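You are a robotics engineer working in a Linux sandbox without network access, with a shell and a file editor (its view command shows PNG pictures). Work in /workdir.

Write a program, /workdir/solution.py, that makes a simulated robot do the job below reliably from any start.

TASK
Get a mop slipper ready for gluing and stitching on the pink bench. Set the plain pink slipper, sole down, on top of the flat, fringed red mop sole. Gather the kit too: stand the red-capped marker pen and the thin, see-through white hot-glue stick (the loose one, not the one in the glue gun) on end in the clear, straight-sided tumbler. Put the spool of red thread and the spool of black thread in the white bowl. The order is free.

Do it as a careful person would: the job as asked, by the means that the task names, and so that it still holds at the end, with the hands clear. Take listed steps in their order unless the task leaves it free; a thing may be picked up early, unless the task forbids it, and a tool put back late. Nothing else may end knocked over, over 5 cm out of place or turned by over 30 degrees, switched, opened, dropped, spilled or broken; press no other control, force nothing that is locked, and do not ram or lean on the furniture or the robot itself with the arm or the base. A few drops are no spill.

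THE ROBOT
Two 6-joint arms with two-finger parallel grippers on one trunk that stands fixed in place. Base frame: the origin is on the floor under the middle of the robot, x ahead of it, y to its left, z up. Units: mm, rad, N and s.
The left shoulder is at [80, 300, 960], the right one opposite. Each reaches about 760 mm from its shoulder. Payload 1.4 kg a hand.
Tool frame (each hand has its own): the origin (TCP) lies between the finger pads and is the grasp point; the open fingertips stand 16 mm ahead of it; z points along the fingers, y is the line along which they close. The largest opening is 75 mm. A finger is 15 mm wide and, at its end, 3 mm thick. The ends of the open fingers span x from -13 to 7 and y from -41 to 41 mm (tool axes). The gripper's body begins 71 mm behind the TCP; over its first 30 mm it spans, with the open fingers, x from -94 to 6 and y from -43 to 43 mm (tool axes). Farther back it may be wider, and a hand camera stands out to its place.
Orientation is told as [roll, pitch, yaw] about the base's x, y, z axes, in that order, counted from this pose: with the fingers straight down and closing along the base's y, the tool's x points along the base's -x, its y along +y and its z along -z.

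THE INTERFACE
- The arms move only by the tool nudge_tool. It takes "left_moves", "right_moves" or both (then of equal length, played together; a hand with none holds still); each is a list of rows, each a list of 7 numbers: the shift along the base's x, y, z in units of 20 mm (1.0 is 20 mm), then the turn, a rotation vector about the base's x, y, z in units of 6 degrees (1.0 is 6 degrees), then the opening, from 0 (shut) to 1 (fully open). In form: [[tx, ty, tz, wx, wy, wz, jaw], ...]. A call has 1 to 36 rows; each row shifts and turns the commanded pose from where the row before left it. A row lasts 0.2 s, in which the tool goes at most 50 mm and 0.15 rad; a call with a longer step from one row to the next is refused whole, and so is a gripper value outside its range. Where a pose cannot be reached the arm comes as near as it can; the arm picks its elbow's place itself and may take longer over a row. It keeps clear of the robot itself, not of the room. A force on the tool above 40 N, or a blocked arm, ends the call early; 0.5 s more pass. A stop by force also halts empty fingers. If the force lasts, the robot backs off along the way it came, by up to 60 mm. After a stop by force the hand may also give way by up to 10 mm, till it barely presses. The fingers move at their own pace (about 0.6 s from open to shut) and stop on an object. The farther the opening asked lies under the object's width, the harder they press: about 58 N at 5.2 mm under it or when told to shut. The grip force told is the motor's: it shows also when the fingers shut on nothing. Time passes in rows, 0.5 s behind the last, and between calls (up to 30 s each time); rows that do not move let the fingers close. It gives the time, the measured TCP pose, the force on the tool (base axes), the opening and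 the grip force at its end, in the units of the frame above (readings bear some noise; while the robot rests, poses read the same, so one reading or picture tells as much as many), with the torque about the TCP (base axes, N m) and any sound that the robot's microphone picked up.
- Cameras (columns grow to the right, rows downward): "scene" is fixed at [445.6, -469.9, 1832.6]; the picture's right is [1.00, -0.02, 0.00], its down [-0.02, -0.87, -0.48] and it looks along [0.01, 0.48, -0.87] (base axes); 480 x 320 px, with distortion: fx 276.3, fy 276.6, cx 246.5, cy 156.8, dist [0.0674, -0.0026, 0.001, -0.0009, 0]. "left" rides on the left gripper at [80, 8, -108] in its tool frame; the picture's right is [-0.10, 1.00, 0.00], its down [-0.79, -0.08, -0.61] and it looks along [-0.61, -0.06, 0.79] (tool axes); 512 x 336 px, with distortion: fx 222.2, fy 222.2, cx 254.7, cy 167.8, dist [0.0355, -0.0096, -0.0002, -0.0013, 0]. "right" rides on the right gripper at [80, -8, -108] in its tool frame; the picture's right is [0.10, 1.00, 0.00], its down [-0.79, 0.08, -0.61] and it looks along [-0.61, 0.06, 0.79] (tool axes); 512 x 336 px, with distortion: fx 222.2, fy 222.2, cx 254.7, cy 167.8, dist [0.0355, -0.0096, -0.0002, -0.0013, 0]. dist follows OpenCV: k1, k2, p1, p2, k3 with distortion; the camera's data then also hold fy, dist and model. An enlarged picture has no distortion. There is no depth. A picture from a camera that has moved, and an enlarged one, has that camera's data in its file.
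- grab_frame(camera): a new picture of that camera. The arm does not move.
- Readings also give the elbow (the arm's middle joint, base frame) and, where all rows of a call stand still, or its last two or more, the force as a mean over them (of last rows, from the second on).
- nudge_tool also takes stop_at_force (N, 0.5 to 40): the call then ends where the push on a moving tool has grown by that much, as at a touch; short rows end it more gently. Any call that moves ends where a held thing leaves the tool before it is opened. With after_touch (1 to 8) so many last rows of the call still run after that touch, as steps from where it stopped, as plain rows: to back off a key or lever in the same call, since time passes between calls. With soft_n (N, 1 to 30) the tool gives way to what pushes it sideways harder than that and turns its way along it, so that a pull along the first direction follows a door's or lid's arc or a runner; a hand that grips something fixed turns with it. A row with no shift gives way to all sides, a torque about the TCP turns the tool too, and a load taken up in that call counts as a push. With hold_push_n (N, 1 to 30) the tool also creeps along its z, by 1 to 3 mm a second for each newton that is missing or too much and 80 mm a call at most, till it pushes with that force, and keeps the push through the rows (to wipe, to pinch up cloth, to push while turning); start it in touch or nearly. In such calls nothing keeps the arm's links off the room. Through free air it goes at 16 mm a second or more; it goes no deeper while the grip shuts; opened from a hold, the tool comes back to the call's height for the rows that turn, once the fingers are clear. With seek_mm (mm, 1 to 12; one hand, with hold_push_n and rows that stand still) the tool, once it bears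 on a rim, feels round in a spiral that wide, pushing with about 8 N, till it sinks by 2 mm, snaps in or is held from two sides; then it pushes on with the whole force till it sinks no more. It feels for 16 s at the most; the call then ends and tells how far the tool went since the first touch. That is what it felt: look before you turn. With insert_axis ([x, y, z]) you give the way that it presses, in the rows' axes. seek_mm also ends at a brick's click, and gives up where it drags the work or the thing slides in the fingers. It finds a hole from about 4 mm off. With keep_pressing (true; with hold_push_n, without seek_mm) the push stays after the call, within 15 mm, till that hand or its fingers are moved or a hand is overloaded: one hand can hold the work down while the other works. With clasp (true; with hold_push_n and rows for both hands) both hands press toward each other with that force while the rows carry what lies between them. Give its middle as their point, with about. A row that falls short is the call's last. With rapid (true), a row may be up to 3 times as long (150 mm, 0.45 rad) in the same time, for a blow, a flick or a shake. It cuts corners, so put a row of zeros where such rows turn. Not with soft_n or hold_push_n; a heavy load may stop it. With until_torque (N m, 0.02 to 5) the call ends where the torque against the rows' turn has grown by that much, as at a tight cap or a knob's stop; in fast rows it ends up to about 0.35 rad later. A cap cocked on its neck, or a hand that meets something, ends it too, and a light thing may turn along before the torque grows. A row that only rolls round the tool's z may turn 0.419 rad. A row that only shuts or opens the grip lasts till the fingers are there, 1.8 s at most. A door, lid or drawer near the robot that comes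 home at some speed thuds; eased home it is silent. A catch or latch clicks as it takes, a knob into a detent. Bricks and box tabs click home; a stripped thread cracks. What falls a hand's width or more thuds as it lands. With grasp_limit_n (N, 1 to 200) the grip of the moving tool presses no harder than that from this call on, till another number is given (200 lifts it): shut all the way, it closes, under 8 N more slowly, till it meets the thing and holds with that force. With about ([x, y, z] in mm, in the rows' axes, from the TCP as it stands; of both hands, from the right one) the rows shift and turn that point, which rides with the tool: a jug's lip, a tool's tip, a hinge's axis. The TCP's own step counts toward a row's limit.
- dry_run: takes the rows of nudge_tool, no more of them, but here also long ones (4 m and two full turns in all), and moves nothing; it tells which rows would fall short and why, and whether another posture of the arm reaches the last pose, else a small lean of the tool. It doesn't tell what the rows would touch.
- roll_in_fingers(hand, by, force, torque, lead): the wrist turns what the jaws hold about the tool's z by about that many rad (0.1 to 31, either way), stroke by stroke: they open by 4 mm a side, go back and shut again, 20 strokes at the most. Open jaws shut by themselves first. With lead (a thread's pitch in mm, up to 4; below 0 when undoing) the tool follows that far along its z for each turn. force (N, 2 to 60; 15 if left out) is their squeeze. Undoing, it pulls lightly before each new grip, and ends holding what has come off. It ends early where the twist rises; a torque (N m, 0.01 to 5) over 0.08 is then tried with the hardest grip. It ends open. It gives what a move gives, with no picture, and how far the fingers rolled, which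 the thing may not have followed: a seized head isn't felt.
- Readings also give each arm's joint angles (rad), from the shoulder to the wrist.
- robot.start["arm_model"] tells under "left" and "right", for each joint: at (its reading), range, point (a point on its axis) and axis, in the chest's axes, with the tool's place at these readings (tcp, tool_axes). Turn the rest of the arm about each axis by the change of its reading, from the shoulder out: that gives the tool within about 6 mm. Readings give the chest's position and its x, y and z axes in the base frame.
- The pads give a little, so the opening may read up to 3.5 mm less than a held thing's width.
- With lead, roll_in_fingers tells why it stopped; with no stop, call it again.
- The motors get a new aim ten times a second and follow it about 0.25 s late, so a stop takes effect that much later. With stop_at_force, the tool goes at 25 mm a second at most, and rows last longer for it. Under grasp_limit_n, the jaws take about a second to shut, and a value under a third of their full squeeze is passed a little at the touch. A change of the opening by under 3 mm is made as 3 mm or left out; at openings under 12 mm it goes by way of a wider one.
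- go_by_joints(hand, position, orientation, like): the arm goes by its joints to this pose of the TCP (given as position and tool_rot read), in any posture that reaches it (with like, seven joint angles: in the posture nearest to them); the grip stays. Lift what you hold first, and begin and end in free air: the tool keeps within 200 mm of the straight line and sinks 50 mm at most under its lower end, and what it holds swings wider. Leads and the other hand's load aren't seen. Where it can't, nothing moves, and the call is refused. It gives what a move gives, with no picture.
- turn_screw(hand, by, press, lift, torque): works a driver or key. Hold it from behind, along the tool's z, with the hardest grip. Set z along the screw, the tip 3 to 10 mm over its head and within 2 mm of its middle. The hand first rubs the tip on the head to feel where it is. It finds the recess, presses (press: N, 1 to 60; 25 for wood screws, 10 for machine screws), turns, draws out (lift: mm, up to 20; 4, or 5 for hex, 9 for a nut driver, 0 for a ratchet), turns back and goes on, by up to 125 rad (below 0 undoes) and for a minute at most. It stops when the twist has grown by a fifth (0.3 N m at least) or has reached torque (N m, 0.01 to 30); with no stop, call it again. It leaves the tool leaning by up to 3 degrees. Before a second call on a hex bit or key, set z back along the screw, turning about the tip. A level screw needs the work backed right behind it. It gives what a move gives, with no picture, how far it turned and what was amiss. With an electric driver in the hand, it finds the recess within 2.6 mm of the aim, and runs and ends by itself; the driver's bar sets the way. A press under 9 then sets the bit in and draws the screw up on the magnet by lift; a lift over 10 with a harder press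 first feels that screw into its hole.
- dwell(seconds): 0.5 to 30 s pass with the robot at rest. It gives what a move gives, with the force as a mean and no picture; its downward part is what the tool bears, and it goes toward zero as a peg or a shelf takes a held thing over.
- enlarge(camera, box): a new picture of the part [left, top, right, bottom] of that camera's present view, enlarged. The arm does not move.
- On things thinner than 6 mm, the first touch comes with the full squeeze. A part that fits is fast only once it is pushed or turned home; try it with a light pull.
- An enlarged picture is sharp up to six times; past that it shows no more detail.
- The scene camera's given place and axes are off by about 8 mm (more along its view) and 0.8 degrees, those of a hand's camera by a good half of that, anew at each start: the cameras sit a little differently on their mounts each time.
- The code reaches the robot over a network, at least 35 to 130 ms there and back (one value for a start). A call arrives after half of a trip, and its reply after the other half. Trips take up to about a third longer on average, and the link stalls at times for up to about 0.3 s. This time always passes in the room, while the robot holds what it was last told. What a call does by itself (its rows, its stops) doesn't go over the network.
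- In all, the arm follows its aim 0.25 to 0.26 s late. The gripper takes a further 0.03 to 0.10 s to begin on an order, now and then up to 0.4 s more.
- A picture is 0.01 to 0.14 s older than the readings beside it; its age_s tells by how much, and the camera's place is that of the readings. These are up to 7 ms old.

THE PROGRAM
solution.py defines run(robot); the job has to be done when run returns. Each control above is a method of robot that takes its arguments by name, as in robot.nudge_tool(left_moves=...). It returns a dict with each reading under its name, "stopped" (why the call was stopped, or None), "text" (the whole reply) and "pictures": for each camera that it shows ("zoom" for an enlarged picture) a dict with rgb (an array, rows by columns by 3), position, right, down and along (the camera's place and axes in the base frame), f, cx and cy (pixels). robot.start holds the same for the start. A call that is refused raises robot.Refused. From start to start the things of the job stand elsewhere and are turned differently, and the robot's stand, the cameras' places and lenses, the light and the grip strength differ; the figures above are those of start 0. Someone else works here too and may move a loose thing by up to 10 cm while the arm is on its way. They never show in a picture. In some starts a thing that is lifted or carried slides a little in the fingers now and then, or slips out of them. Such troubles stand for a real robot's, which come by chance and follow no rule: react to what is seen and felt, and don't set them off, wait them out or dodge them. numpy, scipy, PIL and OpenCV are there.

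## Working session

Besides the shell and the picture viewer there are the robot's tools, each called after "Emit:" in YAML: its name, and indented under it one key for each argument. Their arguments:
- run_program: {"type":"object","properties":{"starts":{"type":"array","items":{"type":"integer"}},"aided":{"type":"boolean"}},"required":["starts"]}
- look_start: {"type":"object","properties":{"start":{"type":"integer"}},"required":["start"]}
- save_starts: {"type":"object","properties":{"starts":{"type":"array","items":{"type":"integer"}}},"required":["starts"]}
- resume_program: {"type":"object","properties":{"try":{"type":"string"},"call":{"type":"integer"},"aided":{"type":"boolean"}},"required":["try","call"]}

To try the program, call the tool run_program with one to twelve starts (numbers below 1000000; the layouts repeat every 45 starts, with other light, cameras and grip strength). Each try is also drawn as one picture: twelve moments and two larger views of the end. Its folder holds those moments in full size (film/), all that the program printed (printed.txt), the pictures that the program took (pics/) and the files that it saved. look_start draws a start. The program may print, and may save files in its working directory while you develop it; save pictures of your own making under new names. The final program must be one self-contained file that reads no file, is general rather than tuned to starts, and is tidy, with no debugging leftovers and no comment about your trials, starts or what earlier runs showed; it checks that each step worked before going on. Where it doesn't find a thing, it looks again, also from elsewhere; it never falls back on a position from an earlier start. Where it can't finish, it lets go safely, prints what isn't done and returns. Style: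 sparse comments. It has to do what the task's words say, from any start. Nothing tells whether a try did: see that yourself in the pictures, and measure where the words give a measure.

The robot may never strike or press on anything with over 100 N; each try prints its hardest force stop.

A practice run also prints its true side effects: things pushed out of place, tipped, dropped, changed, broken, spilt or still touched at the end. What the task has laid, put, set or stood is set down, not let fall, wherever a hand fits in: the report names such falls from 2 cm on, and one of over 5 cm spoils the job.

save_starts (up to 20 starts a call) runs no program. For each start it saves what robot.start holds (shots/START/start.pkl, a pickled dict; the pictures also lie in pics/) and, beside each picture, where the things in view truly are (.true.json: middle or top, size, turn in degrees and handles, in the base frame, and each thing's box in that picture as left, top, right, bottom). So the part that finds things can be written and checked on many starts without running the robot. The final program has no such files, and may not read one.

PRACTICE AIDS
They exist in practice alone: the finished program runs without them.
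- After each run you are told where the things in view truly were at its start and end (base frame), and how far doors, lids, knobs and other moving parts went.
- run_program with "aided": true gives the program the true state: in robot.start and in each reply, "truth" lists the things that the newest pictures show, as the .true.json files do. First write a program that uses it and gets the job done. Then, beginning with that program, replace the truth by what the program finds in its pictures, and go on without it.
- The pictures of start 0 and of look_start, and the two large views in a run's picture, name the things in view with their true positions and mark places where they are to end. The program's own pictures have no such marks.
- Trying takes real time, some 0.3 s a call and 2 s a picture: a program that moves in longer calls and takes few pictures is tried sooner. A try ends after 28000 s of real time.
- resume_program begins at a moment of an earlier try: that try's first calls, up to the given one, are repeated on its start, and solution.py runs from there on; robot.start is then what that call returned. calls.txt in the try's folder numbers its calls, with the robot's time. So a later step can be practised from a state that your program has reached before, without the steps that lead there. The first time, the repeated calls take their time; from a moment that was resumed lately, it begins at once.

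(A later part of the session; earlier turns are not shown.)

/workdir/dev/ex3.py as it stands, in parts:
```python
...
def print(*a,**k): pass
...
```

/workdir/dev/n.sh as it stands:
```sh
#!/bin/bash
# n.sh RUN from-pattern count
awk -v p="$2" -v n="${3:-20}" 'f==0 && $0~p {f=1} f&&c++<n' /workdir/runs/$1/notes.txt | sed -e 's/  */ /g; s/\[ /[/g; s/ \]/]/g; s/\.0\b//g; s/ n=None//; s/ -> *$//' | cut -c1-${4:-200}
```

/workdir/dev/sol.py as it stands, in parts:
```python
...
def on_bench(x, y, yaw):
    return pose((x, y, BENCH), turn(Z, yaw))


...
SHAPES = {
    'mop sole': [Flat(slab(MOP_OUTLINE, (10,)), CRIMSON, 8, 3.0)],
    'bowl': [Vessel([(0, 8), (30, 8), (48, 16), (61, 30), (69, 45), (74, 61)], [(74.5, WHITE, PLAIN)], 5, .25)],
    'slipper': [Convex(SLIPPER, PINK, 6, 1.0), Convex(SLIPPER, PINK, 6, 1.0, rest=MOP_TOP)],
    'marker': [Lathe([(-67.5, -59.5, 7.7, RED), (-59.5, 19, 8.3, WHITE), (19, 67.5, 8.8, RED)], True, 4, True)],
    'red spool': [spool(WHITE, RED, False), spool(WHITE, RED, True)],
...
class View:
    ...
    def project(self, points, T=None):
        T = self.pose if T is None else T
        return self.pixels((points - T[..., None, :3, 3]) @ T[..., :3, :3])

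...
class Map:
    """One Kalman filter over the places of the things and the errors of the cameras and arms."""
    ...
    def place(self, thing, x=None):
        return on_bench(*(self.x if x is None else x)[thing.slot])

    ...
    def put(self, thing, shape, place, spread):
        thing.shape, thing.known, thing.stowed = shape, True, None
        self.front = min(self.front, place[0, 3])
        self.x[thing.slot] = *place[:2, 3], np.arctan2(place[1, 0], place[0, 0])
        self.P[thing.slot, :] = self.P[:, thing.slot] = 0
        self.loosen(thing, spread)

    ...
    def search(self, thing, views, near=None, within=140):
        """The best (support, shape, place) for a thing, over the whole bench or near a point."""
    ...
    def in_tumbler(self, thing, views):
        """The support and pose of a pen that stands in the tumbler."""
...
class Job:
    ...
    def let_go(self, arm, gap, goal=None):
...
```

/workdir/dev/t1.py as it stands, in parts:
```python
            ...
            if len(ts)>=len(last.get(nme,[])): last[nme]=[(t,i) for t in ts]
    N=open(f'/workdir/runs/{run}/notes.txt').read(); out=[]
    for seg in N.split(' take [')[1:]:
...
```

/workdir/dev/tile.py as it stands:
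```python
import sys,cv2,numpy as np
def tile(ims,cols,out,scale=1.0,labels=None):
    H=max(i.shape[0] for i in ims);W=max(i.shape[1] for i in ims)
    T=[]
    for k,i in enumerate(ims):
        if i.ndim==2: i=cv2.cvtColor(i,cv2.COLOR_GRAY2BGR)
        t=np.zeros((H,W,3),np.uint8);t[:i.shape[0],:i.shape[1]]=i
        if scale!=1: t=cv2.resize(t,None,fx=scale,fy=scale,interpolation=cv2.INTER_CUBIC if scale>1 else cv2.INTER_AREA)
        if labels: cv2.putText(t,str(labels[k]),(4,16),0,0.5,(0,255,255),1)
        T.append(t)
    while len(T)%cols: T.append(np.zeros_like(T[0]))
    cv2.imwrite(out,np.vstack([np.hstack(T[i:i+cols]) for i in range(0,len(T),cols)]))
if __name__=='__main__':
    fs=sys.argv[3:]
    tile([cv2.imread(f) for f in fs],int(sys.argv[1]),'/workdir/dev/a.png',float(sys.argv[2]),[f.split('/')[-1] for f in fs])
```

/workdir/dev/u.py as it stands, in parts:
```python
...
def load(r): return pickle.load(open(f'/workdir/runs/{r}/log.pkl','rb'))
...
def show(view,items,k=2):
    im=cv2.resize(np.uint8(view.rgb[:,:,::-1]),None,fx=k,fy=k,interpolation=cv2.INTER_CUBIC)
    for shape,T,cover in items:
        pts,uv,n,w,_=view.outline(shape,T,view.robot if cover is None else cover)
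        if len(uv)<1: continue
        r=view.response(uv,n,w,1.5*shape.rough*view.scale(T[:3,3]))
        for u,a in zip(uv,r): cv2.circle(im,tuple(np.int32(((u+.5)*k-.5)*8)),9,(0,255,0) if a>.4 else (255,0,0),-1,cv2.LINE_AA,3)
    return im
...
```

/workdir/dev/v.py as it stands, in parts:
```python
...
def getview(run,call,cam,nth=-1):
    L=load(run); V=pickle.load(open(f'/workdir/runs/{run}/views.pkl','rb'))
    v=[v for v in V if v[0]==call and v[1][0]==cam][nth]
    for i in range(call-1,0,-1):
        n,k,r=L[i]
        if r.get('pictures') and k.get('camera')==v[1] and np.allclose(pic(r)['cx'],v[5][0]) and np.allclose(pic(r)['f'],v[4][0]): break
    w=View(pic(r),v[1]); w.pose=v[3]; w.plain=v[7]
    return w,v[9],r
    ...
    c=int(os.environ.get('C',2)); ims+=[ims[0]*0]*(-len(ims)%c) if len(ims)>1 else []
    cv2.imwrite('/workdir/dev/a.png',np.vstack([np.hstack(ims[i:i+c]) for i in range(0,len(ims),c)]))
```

Emit:
run_program:
  starts: [2,4,7,9,12,3]
  aided: true

```text
start 2: the program ran to its end; ended at 531 s after 263 calls; force stops 0; side effects: none; picture: runs/014_start2/film.png
truly, at the start (base frame, mm): thread spool middle [647.0, -151.0, 821.0], turned 23.0 degrees; white bowl middle [590.0, -20.0, 831.0], turned 0.0 degrees; thread spool middle [580.0, -171.0, 821.0], turned 176.0 degrees; glue stick middle [540.0, -160.0, 803.0], turned 90.0 degrees; tumbler middle [653.0, -289.0, 855.0], turned -131.0 degrees; marker pen middle [617.0, -415.0, 809.0], turned 145.0 degrees; right-foot plain slipper middle [647.0, 135.0, 834.0], turned 175.0 degrees; mop sole middle [687.0, 431.0, 808.0], turned 4.0 degrees; mending drawer middle [720.0, -283.0, 673.0], slid to 0.0 (shut 0.0, open 340.0); craft drawer middle [720.0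, 250.0, 673.0], slid to 0.0 (shut 0.0, open 340.0)
truly, at the end (base frame, mm): thread spool middle [605.0, -15.0, 828.0], turned 37.0 degrees; white bowl middle [590.0, -20.0, 831.0], turned 0.0 degrees; thread spool middle [579.0, -28.0, 828.0], turned 169.0 degrees; tumbler middle [653.0, -289.0, 855.0], turned -131.0 degrees; marker pen middle [638.0, -293.0, 876.0], turned -171.0 degrees; right-foot plain slipper middle [683.0, 424.0, 850.0], turned -175.0 degrees; mop sole middle [686.0, 432.0, 808.0], turned 4.0 degrees
truly, parts that move: mending drawer slides from 0 (shut) to 340 (open) mm: 0 at the start, 0 to 0 on the way, 0 at the end; craft drawer slides from 0 (shut) to 340 (open) mm: 0 at the start, 0 to 0 on the way, 0 at the end; glue gun trigger slides from 0 (shut) to 14 (open) mm: -0 at the start, -0 to -0 on the way, -0 at the end; glue gun switch slides from 0 (shut) to 12 (open) mm: 0 at the start, 0 to 0 on the way, 0 at the end; loaded glue stick slides from 0 (shut) to 80 (open) mm: 0 at the start, 0 to 0 on the way, 0 at the end; shoe care drawer slides from 0 (shut) to 340 (open) mm: 0 at the start, 0 to 0 on the way, 0 at the end
Not done: the marker is not in its place (tumbler).

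start 4: the program ran to its end; ended at 612 s after 375 calls; force stops 0; side effects: none; picture: runs/014_start4/film.png
truly, at the start (base frame, mm): thread spool middle [767.0, -121.0, 821.0], turned 149.0 degrees; white bowl middle [630.0, 0.0, 831.0], turned 166.0 degrees; thread spool middle [560.0, -135.0, 821.0], turned -133.0 degrees; glue stick middle [504.0, -206.0, 803.0], turned 180.0 degrees; tumbler middle [638.0, -196.0, 855.0], turned 169.0 degrees; marker pen middle [645.0, -320.0, 809.0], turned 0.0 degrees; right-foot plain slipper middle [600.0, 161.0, 834.0], turned 0.0 degrees; mop sole middle [637.0, 417.0, 808.0], turned -170.0 degrees; mending drawer middle [670.0, -283.0, 673.0], slid to 0.0 (shut 0.0, open 340.0); craft drawer middle [670.0, 250.0, 673.0], slid to 0.0 (shut 0.0, open 340.0)
truly, at the end (base frame, mm): thread spool middle [616.0, -5.0, 821.0], turned 119.0 degrees; white bowl middle [630.0, 0.0, 831.0], turned 165.0 degrees; thread spool middle [648.0, 13.0, 830.0], turned -124.0 degrees; tumbler middle [638.0, -196.0, 855.0], turned 169.0 degrees; marker pen middle [631.0, -209.0, 876.0], turned 37.0 degrees; right-foot plain slipper middle [638.0, 414.0, 850.0], turned 10.0 degrees; mop sole middle [637.0, 417.0, 808.0], turned -170.0 degrees
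truly, parts that move: mending drawer slides from 0 (shut) to 340 (open) mm: 0 at the start, 0 to 0 on the way, 0 at the end; craft drawer slides from 0 (shut) to 340 (open) mm: 0 at the start, 0 to 0 on the way, 0 at the end; glue gun trigger slides from 0 (shut) to 14 (open) mm: -0 at the start, -0 to -0 on the way, -0 at the end; loaded glue stick slides from 0 (shut) to 80 (open) mm: 0 at the start, 0 to 0 on the way, 0 at the end; glue gun switch slides from 0 (shut) to 12 (open) mm: 0 at the start, 0 to 0 on the way, 0 at the end
Not done: the glue stick is not in its place (tumbler).

start 7: the program ran to its end; ended at 535 s after 351 calls; force stops 0; side effects: none; picture: runs/014_start7/film.png
truly, at the start (base frame, mm): thread spool middle [711.0, 0.0, 821.0], turned -50.0 degrees; white bowl middle [562.0, 42.0, 831.0], turned -93.0 degrees; thread spool middle [626.0, -176.0, 821.0], turned 39.0 degrees; glue stick middle [538.0, -98.0, 803.0], turned 138.0 degrees; tumbler middle [545.0, -228.0, 855.0], turned 60.0 degrees; marker pen middle [500.0, -337.0, 809.0], turned 152.0 degrees; right-foot plain slipper middle [614.0, 215.0, 834.0], turned 3.0 degrees; mop sole middle [583.0, 484.0, 808.0], turned -179.0 degrees; craft drawer middle [670.0, 300.0, 673.0], slid to 0.0 (shut 0.0, open 340.0); mending drawer middle [670.0, -233.0, 673.0], slid to 0.0 (shut 0.0, open 340.0)
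truly, at the end (base frame, mm): thread spool middle [711.0, 0.0, 821.0], turned -50.0 degrees; white bowl middle [562.0, 42.0, 831.0], turned -93.0 degrees; thread spool middle [576.0, 50.0, 828.0], turned 122.0 degrees; glue stick middle [553.0, -223.0, 852.0], turned 104.0 degrees; tumbler middle [545.0, -228.0, 855.0], turned 61.0 degrees; marker pen middle [538.0, -214.0, 876.0], turned -85.0 degrees; right-foot plain slipper middle [581.0, 478.0, 850.0], turned 2.0 degrees; mop sole middle [583.0, 484.0, 808.0], turned -179.0 degrees
truly, parts that move: craft drawer slides from 0 (shut) to 340 (open) mm: 0 at the start, 0 to 0 on the way, 0 at the end; mending drawer slides from 0 (shut) to 340 (open) mm: 0 at the start, 0 to 0 on the way, 0 at the end; glue gun trigger slides from 0 (shut) to 14 (open) mm: -0 at the start, -0 to -0 on the way, -0 at the end; glue gun switch slides from 0 (shut) to 12 (open) mm: 0 at the start, 0 to 0 on the way, 0 at the end
Not done: the red spool is not in its place (bowl).

start 9: the program ran to its end; ended at 522 s after 328 calls; force stops 0; side effects: thread spool was let fall 2 cm into its place; picture: runs/014_start9/film.png
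truly, at the start (base frame, mm): thread spool middle [756.0, -96.0, 821.0], turned 135.0 degrees; white bowl middle [710.0, 33.0, 831.0], turned -159.0 degrees; thread spool middle [534.0, -147.0, 821.0], turned -25.0 degrees; glue stick middle [538.0, -43.0, 803.0], turned -68.0 degrees; tumbler middle [774.0, -225.0, 855.0], turned 124.0 degrees; marker pen middle [553.0, -372.0, 809.0], turned 63.0 degrees; right-foot plain slipper middle [733.0, 231.0, 834.0], turned 178.0 degrees; mop sole middle [742.0, 443.0, 808.0], turned -162.0 degrees; craft drawer middle [720.0, 300.0, 673.0], slid to 0.0 (shut 0.0, open 340.0); mending drawer middle [720.0, -233.0, 673.0], slid to 0.0 (shut 0.0, open 340.0)
truly, at the end (base frame, mm): thread spool middle [692.0, 20.0, 830.0], turned 153.0 degrees; white bowl middle [710.0, 33.0, 831.0], turned -159.0 degrees; thread spool middle [728.0, 26.0, 828.0], turned -2.0 degrees; tumbler middle [774.0, -225.0, 855.0], turned 124.0 degrees; marker pen middle [769.0, -230.0, 877.0], turned 13.0 degrees; right-foot plain slipper middle [742.0, 446.0, 850.0], turned -163.0 degrees; mop sole middle [742.0, 443.0, 808.0], turned -162.0 degrees
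truly, parts that move: craft drawer slides from 0 (shut) to 340 (open) mm: 0 at the start, 0 to 0 on the way, 0 at the end; mending drawer slides from 0 (shut) to 340 (open) mm: 0 at the start, 0 to 0 on the way, 0 at the end; glue gun trigger slides from 0 (shut) to 14 (open) mm: -0 at the start, -0 to -0 on the way, -0 at the end; glue gun switch slides from 0 (shut) to 12 (open) mm: 0 at the start, 0 to 0 on the way, 0 at the end; loaded glue stick slides from 0 (shut) to 80 (open) mm: 0 at the start, 0 to 0 on the way, 0 at the end

start 12: the program ran to its end; ended at 382 s after 229 calls; force stops 0; side effects: none; picture: runs/014_start12/film.png
truly, at the start (base frame, mm): thread spool middle [728.0, -6.0, 821.0], turned -103.0 degrees; white bowl middle [540.0, 30.0, 831.0], turned 0.0 degrees; thread spool middle [554.0, -232.0, 821.0], turned 144.0 degrees; glue stick middle [490.0, -110.0, 803.0], turned 90.0 degrees; tumbler middle [643.0, -170.0, 855.0], turned 162.0 degrees; marker pen middle [501.0, -315.0, 809.0], turned -1.0 degrees; right-foot plain slipper middle [698.0, 182.0, 834.0], turned 175.0 degrees; mop sole middle [699.0, 411.0, 808.0], turned 157.0 degrees; craft drawer middle [670.0, 300.0, 673.0], slid to 0.0 (shut 0.0, open 340.0); mending drawer middle [670.0, -233.0, 673.0], slid to 0.0 (shut 0.0, open 340.0)
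truly, at the end (base frame, mm): thread spool middle [548.0, 11.0, 832.0], turned -168.0 degrees; white bowl middle [540.0, 30.0, 831.0], turned 0.0 degrees; thread spool middle [559.0, 42.0, 829.0], turned 173.0 degrees; tumbler middle [643.0, -170.0, 855.0], turned 163.0 degrees; marker pen middle [655.0, -170.0, 876.0], turned 64.0 degrees; right-foot plain slipper middle [688.0, 396.0, 850.0], turned 157.0 degrees; mop sole middle [700.0, 411.0, 808.0], turned 157.0 degrees
truly, parts that move: craft drawer slides from 0 (shut) to 340 (open) mm: 0 at the start, 0 to 0 on the way, 0 at the end; mending drawer slides from 0 (shut) to 340 (open) mm: 0 at the start, 0 to 0 on the way, 0 at the end; glue gun trigger slides from 0 (shut) to 14 (open) mm: -0 at the start, -0 to -0 on the way, -0 at the end; loaded glue stick slides from 0 (shut) to 80 (open) mm: 0 at the start, 0 to 0 on the way, 0 at the end

start 3: the program ran to its end; ended at 430 s after 260 calls; force stops 0; side effects: none; picture: runs/014_start3/film.png
truly, at the start (base frame, mm): thread spool middle [672.0, -73.0, 821.0], turned -13.0 degrees; white bowl middle [518.0, 38.0, 831.0], turned 170.0 degrees; thread spool middle [521.0, -202.0, 821.0], turned 106.0 degrees; glue stick middle [603.0, -177.0, 803.0], turned 108.0 degrees; tumbler middle [686.0, -191.0, 855.0], turned -34.0 degrees; marker pen middle [529.0, -299.0, 809.0], turned -28.0 degrees; right-foot plain slipper middle [577.0, 202.0, 834.0], turned -178.0 degrees; mop sole middle [617.0, 423.0, 808.0], turned 31.0 degrees; craft drawer middle [670.0, 300.0, 673.0], slid to 0.0 (shut 0.0, open 340.0); mending drawer middle [670.0, -233.0, 673.0], slid to 0.0 (shut 0.0, open 340.0)
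truly, at the end (base frame, mm): thread spool middle [533.0, 51.0, 828.0], turned 4.0 degrees; white bowl middle [518.0, 38.0, 831.0], turned 170.0 degrees; thread spool middle [502.0, 29.0, 828.0], turned 131.0 degrees; tumbler middle [686.0, -191.0, 855.0], turned -34.0 degrees; marker pen middle [695.0, -203.0, 877.0], turned 179.0 degrees; right-foot plain slipper middle [623.0, 415.0, 850.0], turned -148.0 degrees; mop sole middle [617.0, 423.0, 808.0], turned 31.0 degrees
truly, parts that move: craft drawer slides from 0 (shut) to 340 (open) mm: 0 at the start, 0 to 0 on the way, 0 at the end; mending drawer slides from 0 (shut) to 340 (open) mm: 0 at the start, 0 to 0 on the way, 0 at the end; glue gun trigger slides from 0 (shut) to 14 (open) mm: -0 at the start, -0 to -0 on the way, -0 at the end; loaded glue stick slides from 0 (shut) to 80 (open) mm: 0 at the start, 0 to 0 on the way, 0 at the end; shoe care drawer slides from 0 (shut) to 340 (open) mm: 0 at the start, 0 to 0 on the way, 0 at the end
```

```bash
cd /workdir; python3 dev/s.py 014; for r in 2 4 7 9 12 3; do echo == $r; grep -E "choose|in_place|in_bowl|in_tumbler|in_hand|SETBACK|find" runs/014_start$r/notes.txt | sed -e 's/  */ /g; s/\[ /[/g' | cut -c1-150 | head -48; done
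```

```text
014_start2     BAD glue stick? | sl  9/-179/0 sp 16/ 0 sp 14/ 0 ma 16/94/8 | t530 cpu 200  ['the marker has gone'] Not done: the marker is not in its place (tumbler).
014_start3     BAD glue stick? | sl 10/-179/0 sp 20/ 0 sp 18/ 0 ma 15/90/9 | t430 cpu 97  ['the fingers missed the glue stick', 'the glue stick has gone'] 
014_start4     BAD glue stick? | sl  3/-180/0 sp 15/90 sp 22/ 7 ma 15/104/7 | t610 cpu 127  ['the glue stick has gone', 'the fingers missed the glue stick', 'the fingers missed the glue stick', 'the fingers are empty', 'the fingers missed the glue stick', 'the fingers missed the glue stick'] Not done: the glue stick is not in its place (tumbler).
014_start7     BAD spool | sl  6/-179/0 sp 155/ 0 sp 16/ 0 ma 16/79/7 gl  9/97/7 | t532 cpu 116  ['the red spool has gone', 'the red spool has gone', 'stopped in row 7 (right hand): the held ', 'the red spool has gone', 'the red spool has gone', 'the red spool has gone', 'the red spool has gone', 'the red spool has gone'] Not done: the red spool is not in its place (bowl).
014_start9     BAD glue stick? | sl  3/  -1/0 sp 22/10 sp 19/ 0 ma  7/90/9 | t522 cpu 123  ['the red spool has gone', 'the red spool has gone', 'the red spool has gone', 'the red spool has gone'] 
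014_start12    BAD glue stick? | sl 19/   0/0 sp 21/27 sp 22/ 0 ma 12/90/9 | t382 cpu 88   
== 2
 28 choose -> [left,slipper,False] 
 69 in_place [slipper] -> True 
 69 choose -> [right,red spool,False] 
102 in_bowl [red spool] -> [1,[609.5 -21.3 808. ]] 
102 in_place [red spool] -> True 
102 choose -> [right,black spool,False] 
131 in_bowl [black spool] -> [1,[585.3 -33.2 808. ]] 
131 in_place [black spool] -> True 
131 choose -> [right,glue stick,False] 
148 in_hand -> [0.53,[38.1 1.2 23.6]] turn [0. -0.1 0.2] shift [-0.3 1.2 -0.2]
157 in_tumbler [glue stick] -> [0.71,[685.9 -281.1 858.4]] 
157 in_place [glue stick] -> True 
157 choose -> [right,marker,False] 
174 in_hand -> [0.62,[-33.5 -0.2 46.4]] turn [0. 1.5 0.1] shift [1.1 -0.2 -0.3]
186 in_tumbler [marker] -> [0.41,[645. -289.3 876.4]] 
186 in_place [marker] -> False 
204 in_tumbler [marker] -> [0.00,[661.1 -287.3 876.5]] 
204 in_place [marker] -> False 
206 in_tumbler [marker] -> [0.43,[643.3 -290.5 878.2]] 
206 in_place [marker] -> False 
208 in_tumbler [marker] -> [0.46,[650.4 -291.6 875.7]] 
208 in_place [marker] -> False 
211 find [marker] -> 
211 choose -> [left,marker,True] 
215 SETBACK in look the marker has gone
217 in_tumbler [marker] -> [0.41,[644.7 -289. 876.4]] 
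217 in_place [marker] -> False 
235 in_tumbler [marker] -> [0.42,[653.2 -305.3 873.8]] 
235 in_place [marker] -> False 
237 in_tumbler [marker] -> [0.03,[679. -301.1 875.3]] 
237 in_place [marker] -> False 
239 in_tumbler [marker] -> [0.37,[651.2 -305.8 873.6]] 
239 in_place [marker] -> False 
241 in_tumbler [marker] -> [0.06,[654.3 -282.6 872. ]] 
241 in_place [marker] -> False 
243 in_tumbler [marker] -> [0.00,[660.9 -286.9 876.5]] 
243 in_place [marker] -> False 
245 in_tumbler [marker] -> [0.00,[660.9 -286.8 876.5]] 
245 in_place [marker] -> False 
247 in_tumbler [marker] -> [0.45,[643.5 -288.3 877.6]] 
247 in_place [marker] -> False 
250 in_tumbler [marker] -> [0.00,[660.8 -286.8 876.5]] 
250 in_place [marker] -> False 
252 in_tumbler [marker] -> [0.45,[643.7 -290.2 878.4]] 
252 in_place [marker] -> False 
254 in_tumbler [marker] -> [0.47,[650.1 -290.5 875.7]] 
254 in_place [marker] -> False 
256 in_tumbler [marker] -> [0.00,[660.8 -286.8 876.5]] 
== 4
 28 choose -> [left,slipper,False] 
 66 in_place [slipper] -> True 
 66 choose -> [right,red spool,False] 
104 in_bowl [red spool] -> [1,[615.8 -7.3 808. ]] 
104 in_place [red spool] -> True 
104 choose -> [right,black spool,False] 
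138 in_bowl [black spool] -> [1,[653.4 15.7 808. ]] 
138 in_place [black spool] -> True 
138 choose -> [right,glue stick,False] 
162 in_hand -> [0.41,[-30.1 0.2 36.3]] turn [0. 1.1 0. ] shift [0. 0.2 -0. ]
171 in_tumbler [glue stick] -> [0.42,[657.5 -190.5 852.6]] 
171 in_place [glue stick] -> False 
179 choose -> [left,glue stick,False] 
189 SETBACK in look the glue stick has gone
192 in_tumbler [glue stick] -> [0.44,[659.6 -188.6 854.9]] 
192 in_place [glue stick] -> False 
200 choose -> [left,glue stick,False] 
217 SETBACK in take the fingers missed the glue stick
221 in_place [glue stick] -> False 
229 choose -> [left,glue stick,False] 
244 SETBACK in take the fingers missed the glue stick
248 in_place [glue stick] -> False 
256 choose -> [left,glue stick,False] 
273 SETBACK in go the fingers are empty
277 in_tumbler [glue stick] -> [0.44,[657.1 -190. 852.6]] 
277 in_place [glue stick] -> False 
285 choose -> [right,marker,False] 
304 in_hand -> [0.69,[-34.3 -2.3 47.8]] turn [0. -1.5 0.2] shift [-0.6 -2.3 0.7]
320 in_tumbler [marker] -> [0.64,[623.8 -213. 871.1]] 
320 in_place [marker] -> True 
320 choose -> [left,glue stick,False] 
336 SETBACK in take the fingers missed the glue stick
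340 in_place [glue stick] -> False 
348 choose -> [left,glue stick,False] 
363 SETBACK in take the fingers missed the glue stick
367 in_place [glue stick] -> False 
375 choose -> 
== 7
 28 choose -> [left,slipper,False] 
 64 in_place [slipper] -> True 
 64 choose -> [right,black spool,False] 
101 in_bowl [black spool] -> [1,[579. 42.4 808. ]] 
101 in_place [black spool] -> True 
101 choose -> [right,glue stick,False] 
122 in_hand -> [0.44,[42.4 1.2 9.9]] turn [0. 0.4 0.2] shift [-0.7 1. -1.4]
134 in_tumbler [glue stick] -> [0.70,[578.5 -232.1 858.2]] 
134 in_place [glue stick] -> True 
134 choose -> [right,red spool,False] 
146 SETBACK in look the red spool has gone
149 in_bowl [red spool] -> [0.27,[576.1 30.3 808. ]] 
149 in_place [red spool] -> False 
157 choose -> [right,red spool,False] 
165 SETBACK in look the red spool has gone
168 in_bowl [red spool] -> [0.24,[576.1 37.1 808. ]] 
168 in_place [red spool] -> False 
176 choose -> [right,marker,False] 
196 SETBACK in go stopped in row 7 (right hand): the held thing left the tool; the commanded pose is now the measured one
200 in_tumbler [marker] -> [0.25,[558.8 -235.3 866.2]] 
200 in_place [marker] -> False 
208 choose -> [right,red spool,False] 
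222 SETBACK in look the red spool has gone
225 in_bowl [red spool] -> [0.28,[579.9 37.8 808. ]] 
225 in_place [red spool] -> False 
233 choose -> [right,marker,False] 
253 in_hand -> [0.63,[51.7 0.7 10.9]] turn [-0. -0.5 0.2] shift [-0.8 0.7 2.2]
262 in_tumbler [marker] -> [0.62,[531.1 -210.2 872.9]] 
262 in_place [marker] -> True 
262 choose -> [right,red spool,False] 
276 SETBACK in look the red spool has gone
279 in_bowl [red spool] -> [0.29,[579.1 33.2 808. ]] 
279 in_place [red spool] -> False 
287 choose -> [right,red spool,False] 
294 SETBACK in look the red spool has gone
297 in_bowl [red spool] -> [0.27,[576.1 36.2 808. ]] 
297 in_place [red spool] -> False 
305 choose -> [right,red spool,False] 
319 SETBACK in look the red spool has gone
322 in_bowl [red spool] -> [0.26,[577.6 34. 808. ]] 
322 in_place [red spool] -> False 
330 choose -> [right,red spool,False] 
340 SETBACK in look the red spool has gone
343 in_bowl [red spool] -> [0.30,[579.9 35.4 808. ]] 
343 in_place [red spool] -> False 
351 choose -> 
== 9
 28 choose -> [left,slipper,False] 
 71 in_place [slipper] -> True 
 71 choose -> [left,black spool,False] 
109 in_bowl [black spool] -> [1,[720.5 34.8 808. ]] 
109 in_place [black spool] -> True 
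109 choose -> [right,glue stick,False] 
126 in_hand -> [0.62,[39.9 -2.7 14.4]] turn [0. 1.9 -0.2] shift [-1.5 -2.4 -2.4]
139 in_tumbler [glue stick] -> [0.31,[767.2 -209.7 857.6]] 
139 in_place [glue stick] -> False 
158 find [glue stick] -> 
158 choose -> [right,red spool,False] 
171 SETBACK in look the red spool has gone
174 in_bowl [red spool] -> [0.31,[717.3 49.2 808. ]] 
174 in_place [red spool] -> False 
192 in_tumbler [glue stick] -> [0.58,[785.5 -194.4 858.2]] 
192 in_place [glue stick] -> True 
193 find [glue stick] -> 
193 choose -> [right,red spool,False] 
204 SETBACK in look the red spool has gone
207 in_bowl [red spool] -> [0.30,[717.9 49.2 808. ]] 
207 in_place [red spool] -> False 
215 choose -> [right,marker,False] 
234 in_hand -> [0.66,[49.4 -2.2 16.9]] turn [-0. -0.6 -0.5] shift [-1.7 -2.2 0.4]
246 in_tumbler [marker] -> [0.59,[759.7 -228.3 875.3]] 
246 in_place [marker] -> True 
246 choose -> [right,red spool,False] 
254 SETBACK in look the red spool has gone
257 in_bowl [red spool] -> [0.27,[718.9 49.1 808. ]] 
257 in_place [red spool] -> False 
265 choose -> [right,red spool,False] 
276 SETBACK in look the red spool has gone
279 in_bowl [red spool] -> [0.28,[718.8 49.1 808. ]] 
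279 in_place [red spool] -> False 
287 choose -> [right,red spool,False] 
328 in_bowl [red spool] -> [1,[687.3 26.5 808. ]] 
328 in_place [red spool] -> True 
328 choose -> 
== 12
 28 choose -> [left,slipper,False] 
 68 in_place [slipper] -> True 
 68 choose -> [right,black spool,False] 
109 in_bowl [black spool] -> [1,[561.9 34.5 808. ]] 
109 in_place [black spool] -> True 
109 choose -> [right,glue stick,False] 
128 in_hand -> [0.57,[36.6 1.7 22.5]] turn [0. 0.3 0.3] shift [-0.5 1.7 -1.4]
138 in_tumbler [glue stick] -> [0.87,[642.6 -169.4 849.9]] 
138 in_place [glue stick] -> True 
138 choose -> [left,red spool,False] 
174 in_bowl [red spool] -> [1,[545.6 8.8 808. ]] 
174 in_place [red spool] -> True 
174 choose -> [right,marker,False] 
194 in_hand -> [0.55,[52.7 3.7 8.9]] turn [0. -0. 0.6] shift [-1.8 3.7 -0.8]
196 in_hand -> [0.44,[52.6 3.9 10. ]] turn [-0. -1.4 -0.1] shift [-0.1 0.2 1.1]
208 in_tumbler [marker] -> [0.39,[654.9 -163.4 871.6]] 
208 in_place [marker] -> False 
226 in_tumbler [marker] -> [0.39,[659.8 -169.7 875.2]] 
226 in_place [marker] -> False 
228 in_tumbler [marker] -> [0.55,[661.2 -169.7 875.6]] 
228 in_place [marker] -> True 
229 find [marker] -> 
229 choose -> 
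== 3
 28 choose -> [left,slipper,False] 
 64 in_place [slipper] -> True 
 64 choose -> [right,red spool,False] 
100 in_bowl [red spool] -> [1,[533.5 50.4 808. ]] 
100 in_place [red spool] -> True 
100 choose -> [right,black spool,False] 
136 in_bowl [black spool] -> [1,[501.2 32.7 808. ]] 
136 in_place [black spool] -> True 
136 choose -> [right,glue stick,False] 
156 in_hand -> [0.08,[43.1 0.4 10.8]] turn [-0. -0. -0.] shift [0. -0. 0.1]
165 in_tumbler [glue stick] -> [0.29,[676.4 -166.4 858.8]] 
165 in_place [glue stick] -> False 
173 choose -> [right,marker,False] 
196 in_hand -> [0.59,[50.9 3. 5.8]] turn [0. 0.3 0.2] shift [-1.8 3. -1.9]
208 in_tumbler [marker] -> [0.51,[703.3 -198.9 878.3]] 
208 in_place [marker] -> False 
226 in_tumbler [marker] -> [0.62,[699.9 -203.9 876.4]] 
226 in_place [marker] -> True 
227 find [marker] -> 
227 choose -> [left,glue stick,True] 
242 SETBACK in take the fingers missed the glue stick
246 in_place [glue stick] -> False 
254 choose -> [left,glue stick,True] 
258 SETBACK in look the glue stick has gone
260 in_tumbler [glue stick] -> [0.64,[693.6 -193.4 856.1]] 
260 in_place [glue stick] -> True 
260 choose -> 
```

```bash
cd /workdir; dev/n.sh 014_start7 '^134 choose' 26 170; dev/n.sh 014_start9 '^158 choose' 22 170; python3 dev/v.py 014_start7 146r 146s; cp dev/a.png dev/b.png
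```

```text
134 choose -> [right,red spool,False] 
134 taking [right,red spool,False] -> Move(c10.6 p[705.5 -4.2 840.5] pitch60 gap64) 
135 set_jaw [64] -> gap 63.6 at [235.1 -299.6 977.1]
136 travel [right,[705.5 -4.2 910.5]] -> err [0. -0.1 3.9] gap 63.6 
138 fuse [right] -> mop s:[0.74,0.12] bowl:[1.00,0.10] red s:[0.80,0.68] 
138 fuse [scene] -> red s:[0.65,0.32] tumbl:[0.99,0.45] 
138 search [red spool,[711.9 0.3 0.],25] -> [0.66,S,[711.7 0.5 800.]] 
138 look [right,red spool]
138 taking [right,red spool,False] -> Move(c11.1 p[705.5 -4.1 840.5] pitch60 gap64) 
140 go [[705.5 -4.1 910.5]] -> err [-0.4 0.3 1.1] F [-3.2, -1.7, 0.5] gap 63.6 n=2 
140 approach [right,red spool,f,70] -> Move(c11.1 p[705.5 -4.1 840.5] pitch60 gap64) 
144 go [[705.5 -4.1 857.]] -> err [-0.5 -0.8 -1.1] F [1, 0.1, -0.9] gap 63.6 n=2 
146 fuse [right] -> red s:[0.28,1.00] 
146 fuse [scene] -> bowl:[0.56,0.31] tumbl:[0.99,0.45] 
146 search [red spool,[711.9 0.3 0.],140] -> [0.24,S,[714.9 2.7 800.]] 
146 SETBACK in look the red spool has gone
147 go [[704.9 -4.9 905.9],12] -> err [0.6 0.5 -2.3] F [7.1, 3.7, -1.5] gap 63.6 
148 travel [right,[235. -300. 975.]] -> err [-0.7 0.5 8.7] gap 63.6 
148 withdraw [right]
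149 fuse [scene] -> bowl:[1.00,1.00] tumbl:[1.00,0.29] 
149 in_bowl [red spool] -> [0.27,[576.1 30.3 808.]] 
149 in_place [red spool] -> False 
157 fuse [scene] -> bowl:[1.00,1.00] marke:[0.94,1.00] tumbl:[1.00,1.00] 
157 fuse [scene] -> bowl:[1.00,1.00] marke:[0.92,0.63] tumbl:[1.00,1.00] 
157 fuse [scene] -> mop s:[0.98,0.58] bowl:[1.00,1.00] slipp:[0.96,0.74] 
157 fuse [scene] -> mop s:[0.98,0.60] bowl:[1.00,0.26] slipp:[0.98,1.00] 
158 choose -> [right,red spool,False] 
158 taking [right,red spool,False] -> Move(c11.1 p[746.7 -94.7 840.5] pitch60 gap64) 
159 set_jaw [64] -> gap 64.3 at [234.6 -299.9 978.6]
160 travel [right,[746.7 -94.7 910.5]] -> err [-0.4 1.5 1.9] gap 64.3 
162 fuse [right] -> red s:[0.82,0.79] 
162 fuse [scene] -> bowl:[1.00,1.00] red s:[0.89,1.00] 
162 search [red spool,[753.9 -92.5 0.],25] -> [0.81,S,[753.8 -92.6 800.]] 
162 look [right,red spool]
162 taking [right,red spool,False] -> Move(c11.6 p[746.4 -94.7 840.5] pitch60 gap64) 
167 go [[746.4 -94.7 910.5]] -> err [-0. 0.6 -0.1] F [-2.5, -0.8, -2.5] gap 64.3 n=2 
167 approach [right,red spool,f,70] -> Move(c11.6 p[746.4 -94.7 840.5] pitch60 gap64) 
169 go [[746.4 -94.7 857.]] -> err [-0.4 0.3 -0.8] F [-3.6, -0.8, 1] gap 64.3 n=2 
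171 fuse [right] -> red s:[0.19,1.00] 
171 fuse [scene] -> bowl:[1.00,1.00] tumbl:[0.58,0.53] 
171 search [red spool,[753.9 -92.5 0.],140] -> [0.26,S,[762.4 -92.1 800.]] 
171 SETBACK in look the red spool has gone
172 go [[746. -94.4 906.2],12] -> err [-0.3 0.4 -7.9] F [8.8, 2.7, -0.7] gap 64.3 
173 travel [right,[235. -300. 975.]] -> err [0.5 -0.4 6.2] gap 64.3 
173 withdraw [right]
174 fuse [scene] -> bowl:[1.00,1.00] glue :[0.01,1.00] 
174 search [glue stick,[810. 212.5 0.3],140] -> [0.00,None,None] 
174 in_bowl [red spool] -> [0.31,[717.3 49.2 808.]] 
```

View /workdir/dev/b.png

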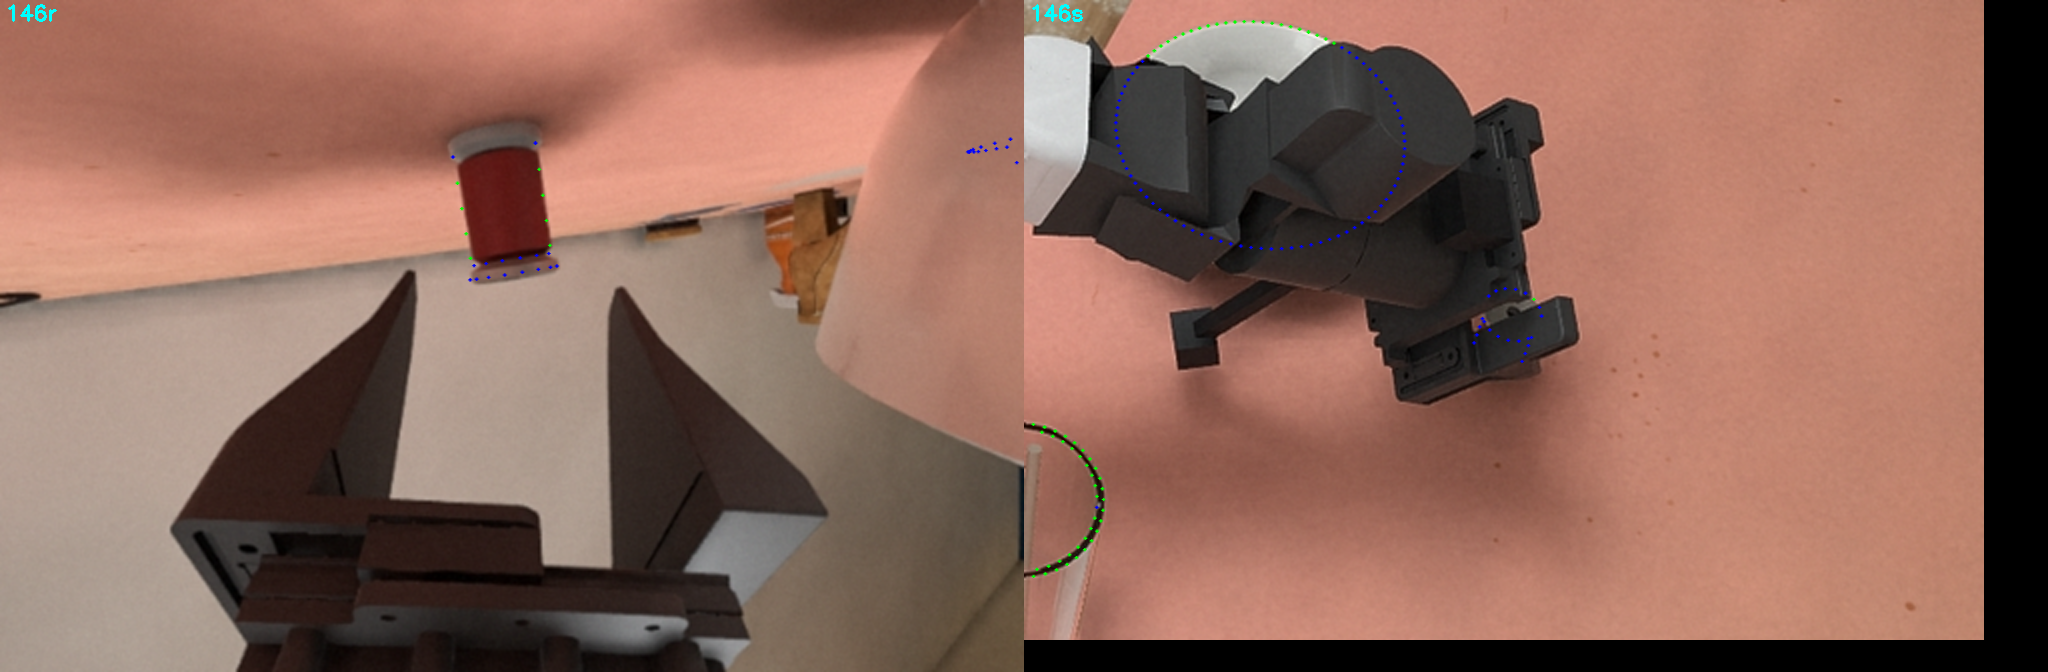

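```bash
cd /workdir; cat > dev/w1.py <<'E'
"""replay in_tumbler on the check views"""
from u import *
from v import getview
import re
ims=[]
for run in sys.argv[1:]:
    L=load(run); N=open(f'/workdir/runs/{run}/notes.txt').read(); done=set()
    for c,n in re.findall(r'(\d+) let_go \[\w+,[\d.]+,tumbler\].*?\n *\d+ set_down \[\w+,([a-z ]+),',N):
        c=int(re.search(r'\n *%s let_go.*?(\d+) in_tumbler'%c,N,re.S).group(1))
        w,things,r=getview(run,c,'s')
        m=Map(L[0][2])
        for k,(i,x) in things.items(): m.put(m.things[k],SHAPES[k][i],on_bench(*x),1)
        t0=time.time();s,T=m.in_tumbler(m.things[n],[w])
        im=show(w,[(m.things[n].shape,T,None)],3)
        u=np.int32(w.project(m.place(m.things['tumbler'])[None,:3,3]+70*Z)[0]*3)
        im=cv2.copyMakeBorder(im,300,300,300,300,0)[u[1]+300-230:u[1]+300+190,u[0]+300-160:u[0]+300+160].copy()
        cv2.putText(im,'%s %.2f %.1fs'%(run[9:],s,time.time()-t0),(5,20),0,.7,(255,255,0),2); ims.append(im)
ims+=[ims[0]*0]*(-len(ims)%6)
cv2.imwrite('/workdir/dev/a.png',np.vstack([np.hstack(ims[i:i+6]) for i in range(0,len(ims),6)]))
E
cd dev; python3 w1.py $(ls ../runs | grep ^014)
```

```text
(no output)
```

View /workdir/dev/a.png

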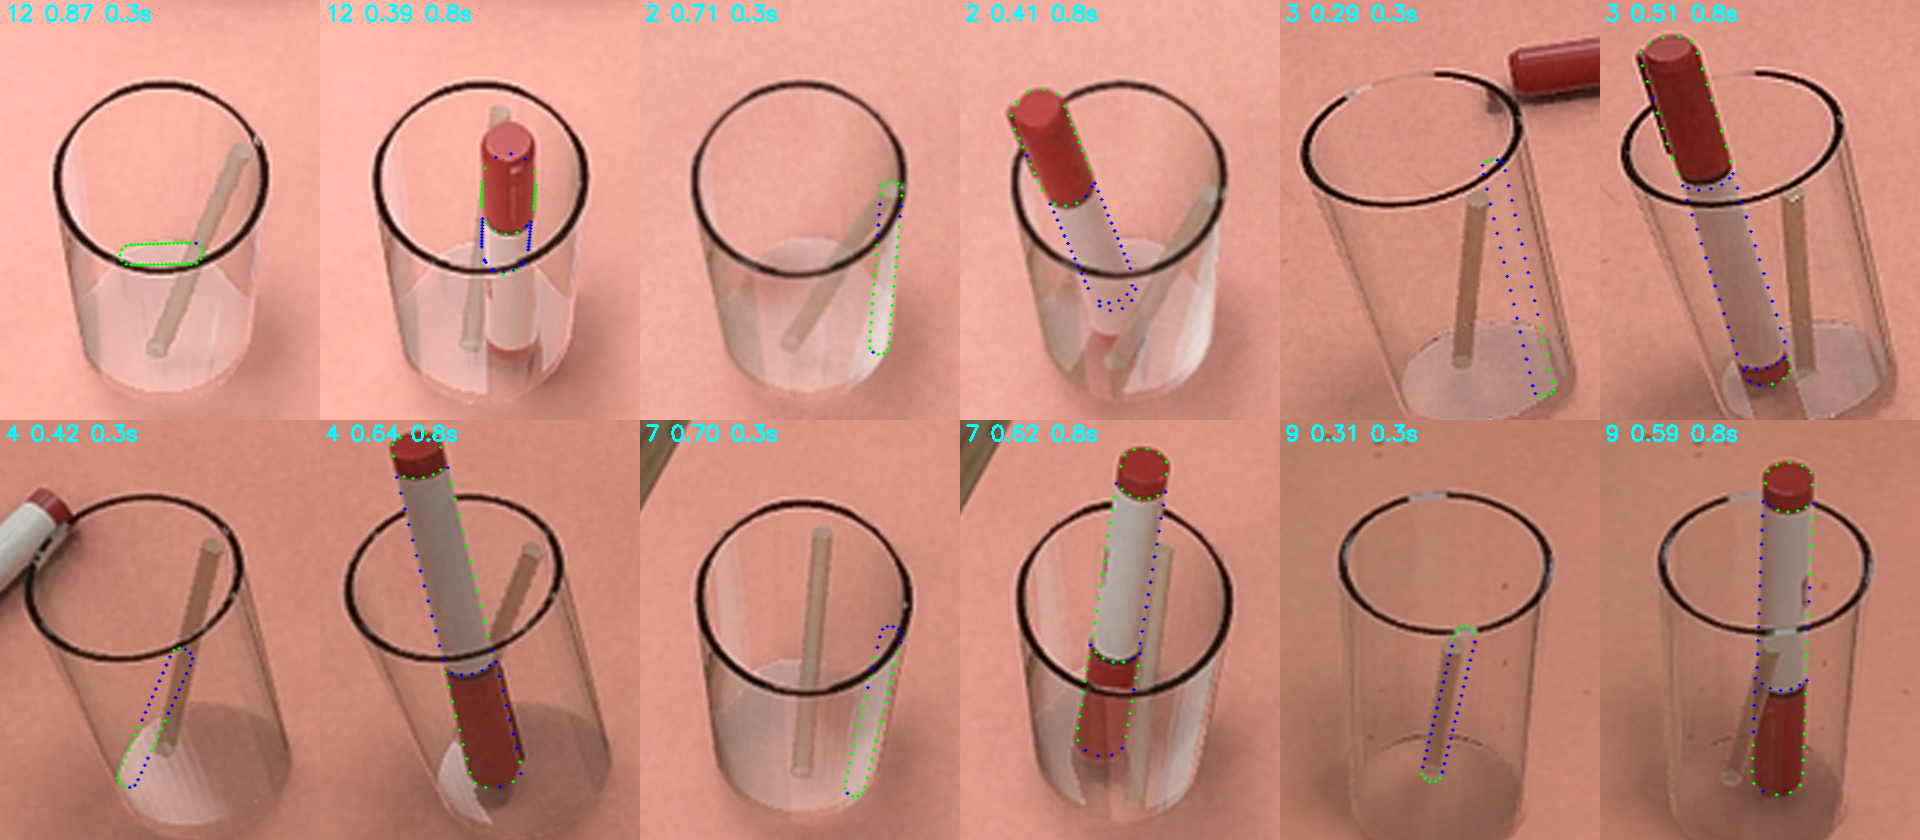

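```bash
cd /workdir/dev; python3 - <<'E'
import cv2,numpy as np
np.set_printoptions(precision=2,suppress=True)
im=cv2.blur(cv2.imread('a.png')[:,:,::-1].astype(float),(5,5))
def t(a,b): print(im[a[1],a[0]],im[a[1],a[0]]/im[b[1],b[0]],end=' | ')
for a,b in [((222,195),(190,195)),((175,310),(145,310)),((852,245),(820,230)),((822,290),(800,260)),((1472,260),(1440,260)),((200,590),(165,590)),((178,700),(210,690)),((820,600),(790,600)),((808,720),(780,720)),((1445,705),(1415,705))]: t(a,b);print()
print('marker')
for a,b in [((510,310),(560,230)),((1085,235),(1130,220)),((1735,280),(1700,280)),((440,560),(400,560)),((1135,580),(1090,580)),((1785,570),(1740,570))]: t(a,b);print()
E
```

```text
[188.6  152.44 133.44] [0.77 0.88 0.84] | 
[198.92 160.04 143.08] [0.89 0.92 0.86] | 
[171.32 134.6  114.24] [0.77 0.86 0.8 ] | 
[186.8  146.32 129.8 ] [0.92 0.95 0.88] | 
[148.2   96.76  77.12] [0.71 0.67 0.6 ] | 
[144.16  98.44  75.76] [0.72 0.74 0.65] | 
[135.2   90.28  81.08] [0.68 0.68 0.71] | 
[161.88 124.28 103.24] [0.76 0.86 0.79] | 
[165.16 126.84 108.68] [0.91 0.91 0.84] | 
[130.88  89.12  69.04] [0.77 0.79 0.72] | 
marker
[204.04 157.08 145.96] [1.48 1.56 1.62] | 
[186.76 152.52 145.2 ] [0.83 0.97 1.01] | 
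[147.52 108.96  93.88] [0.73 0.77 0.76] | 
[130.88 107.52  97.4 ] [0.66 0.82 0.84] | 
[166.52 144.56 135.36] [0.77 0.98 1.03] | 
[146.32 124.96 114.  ] [0.79 0.97 1.04] | 
```

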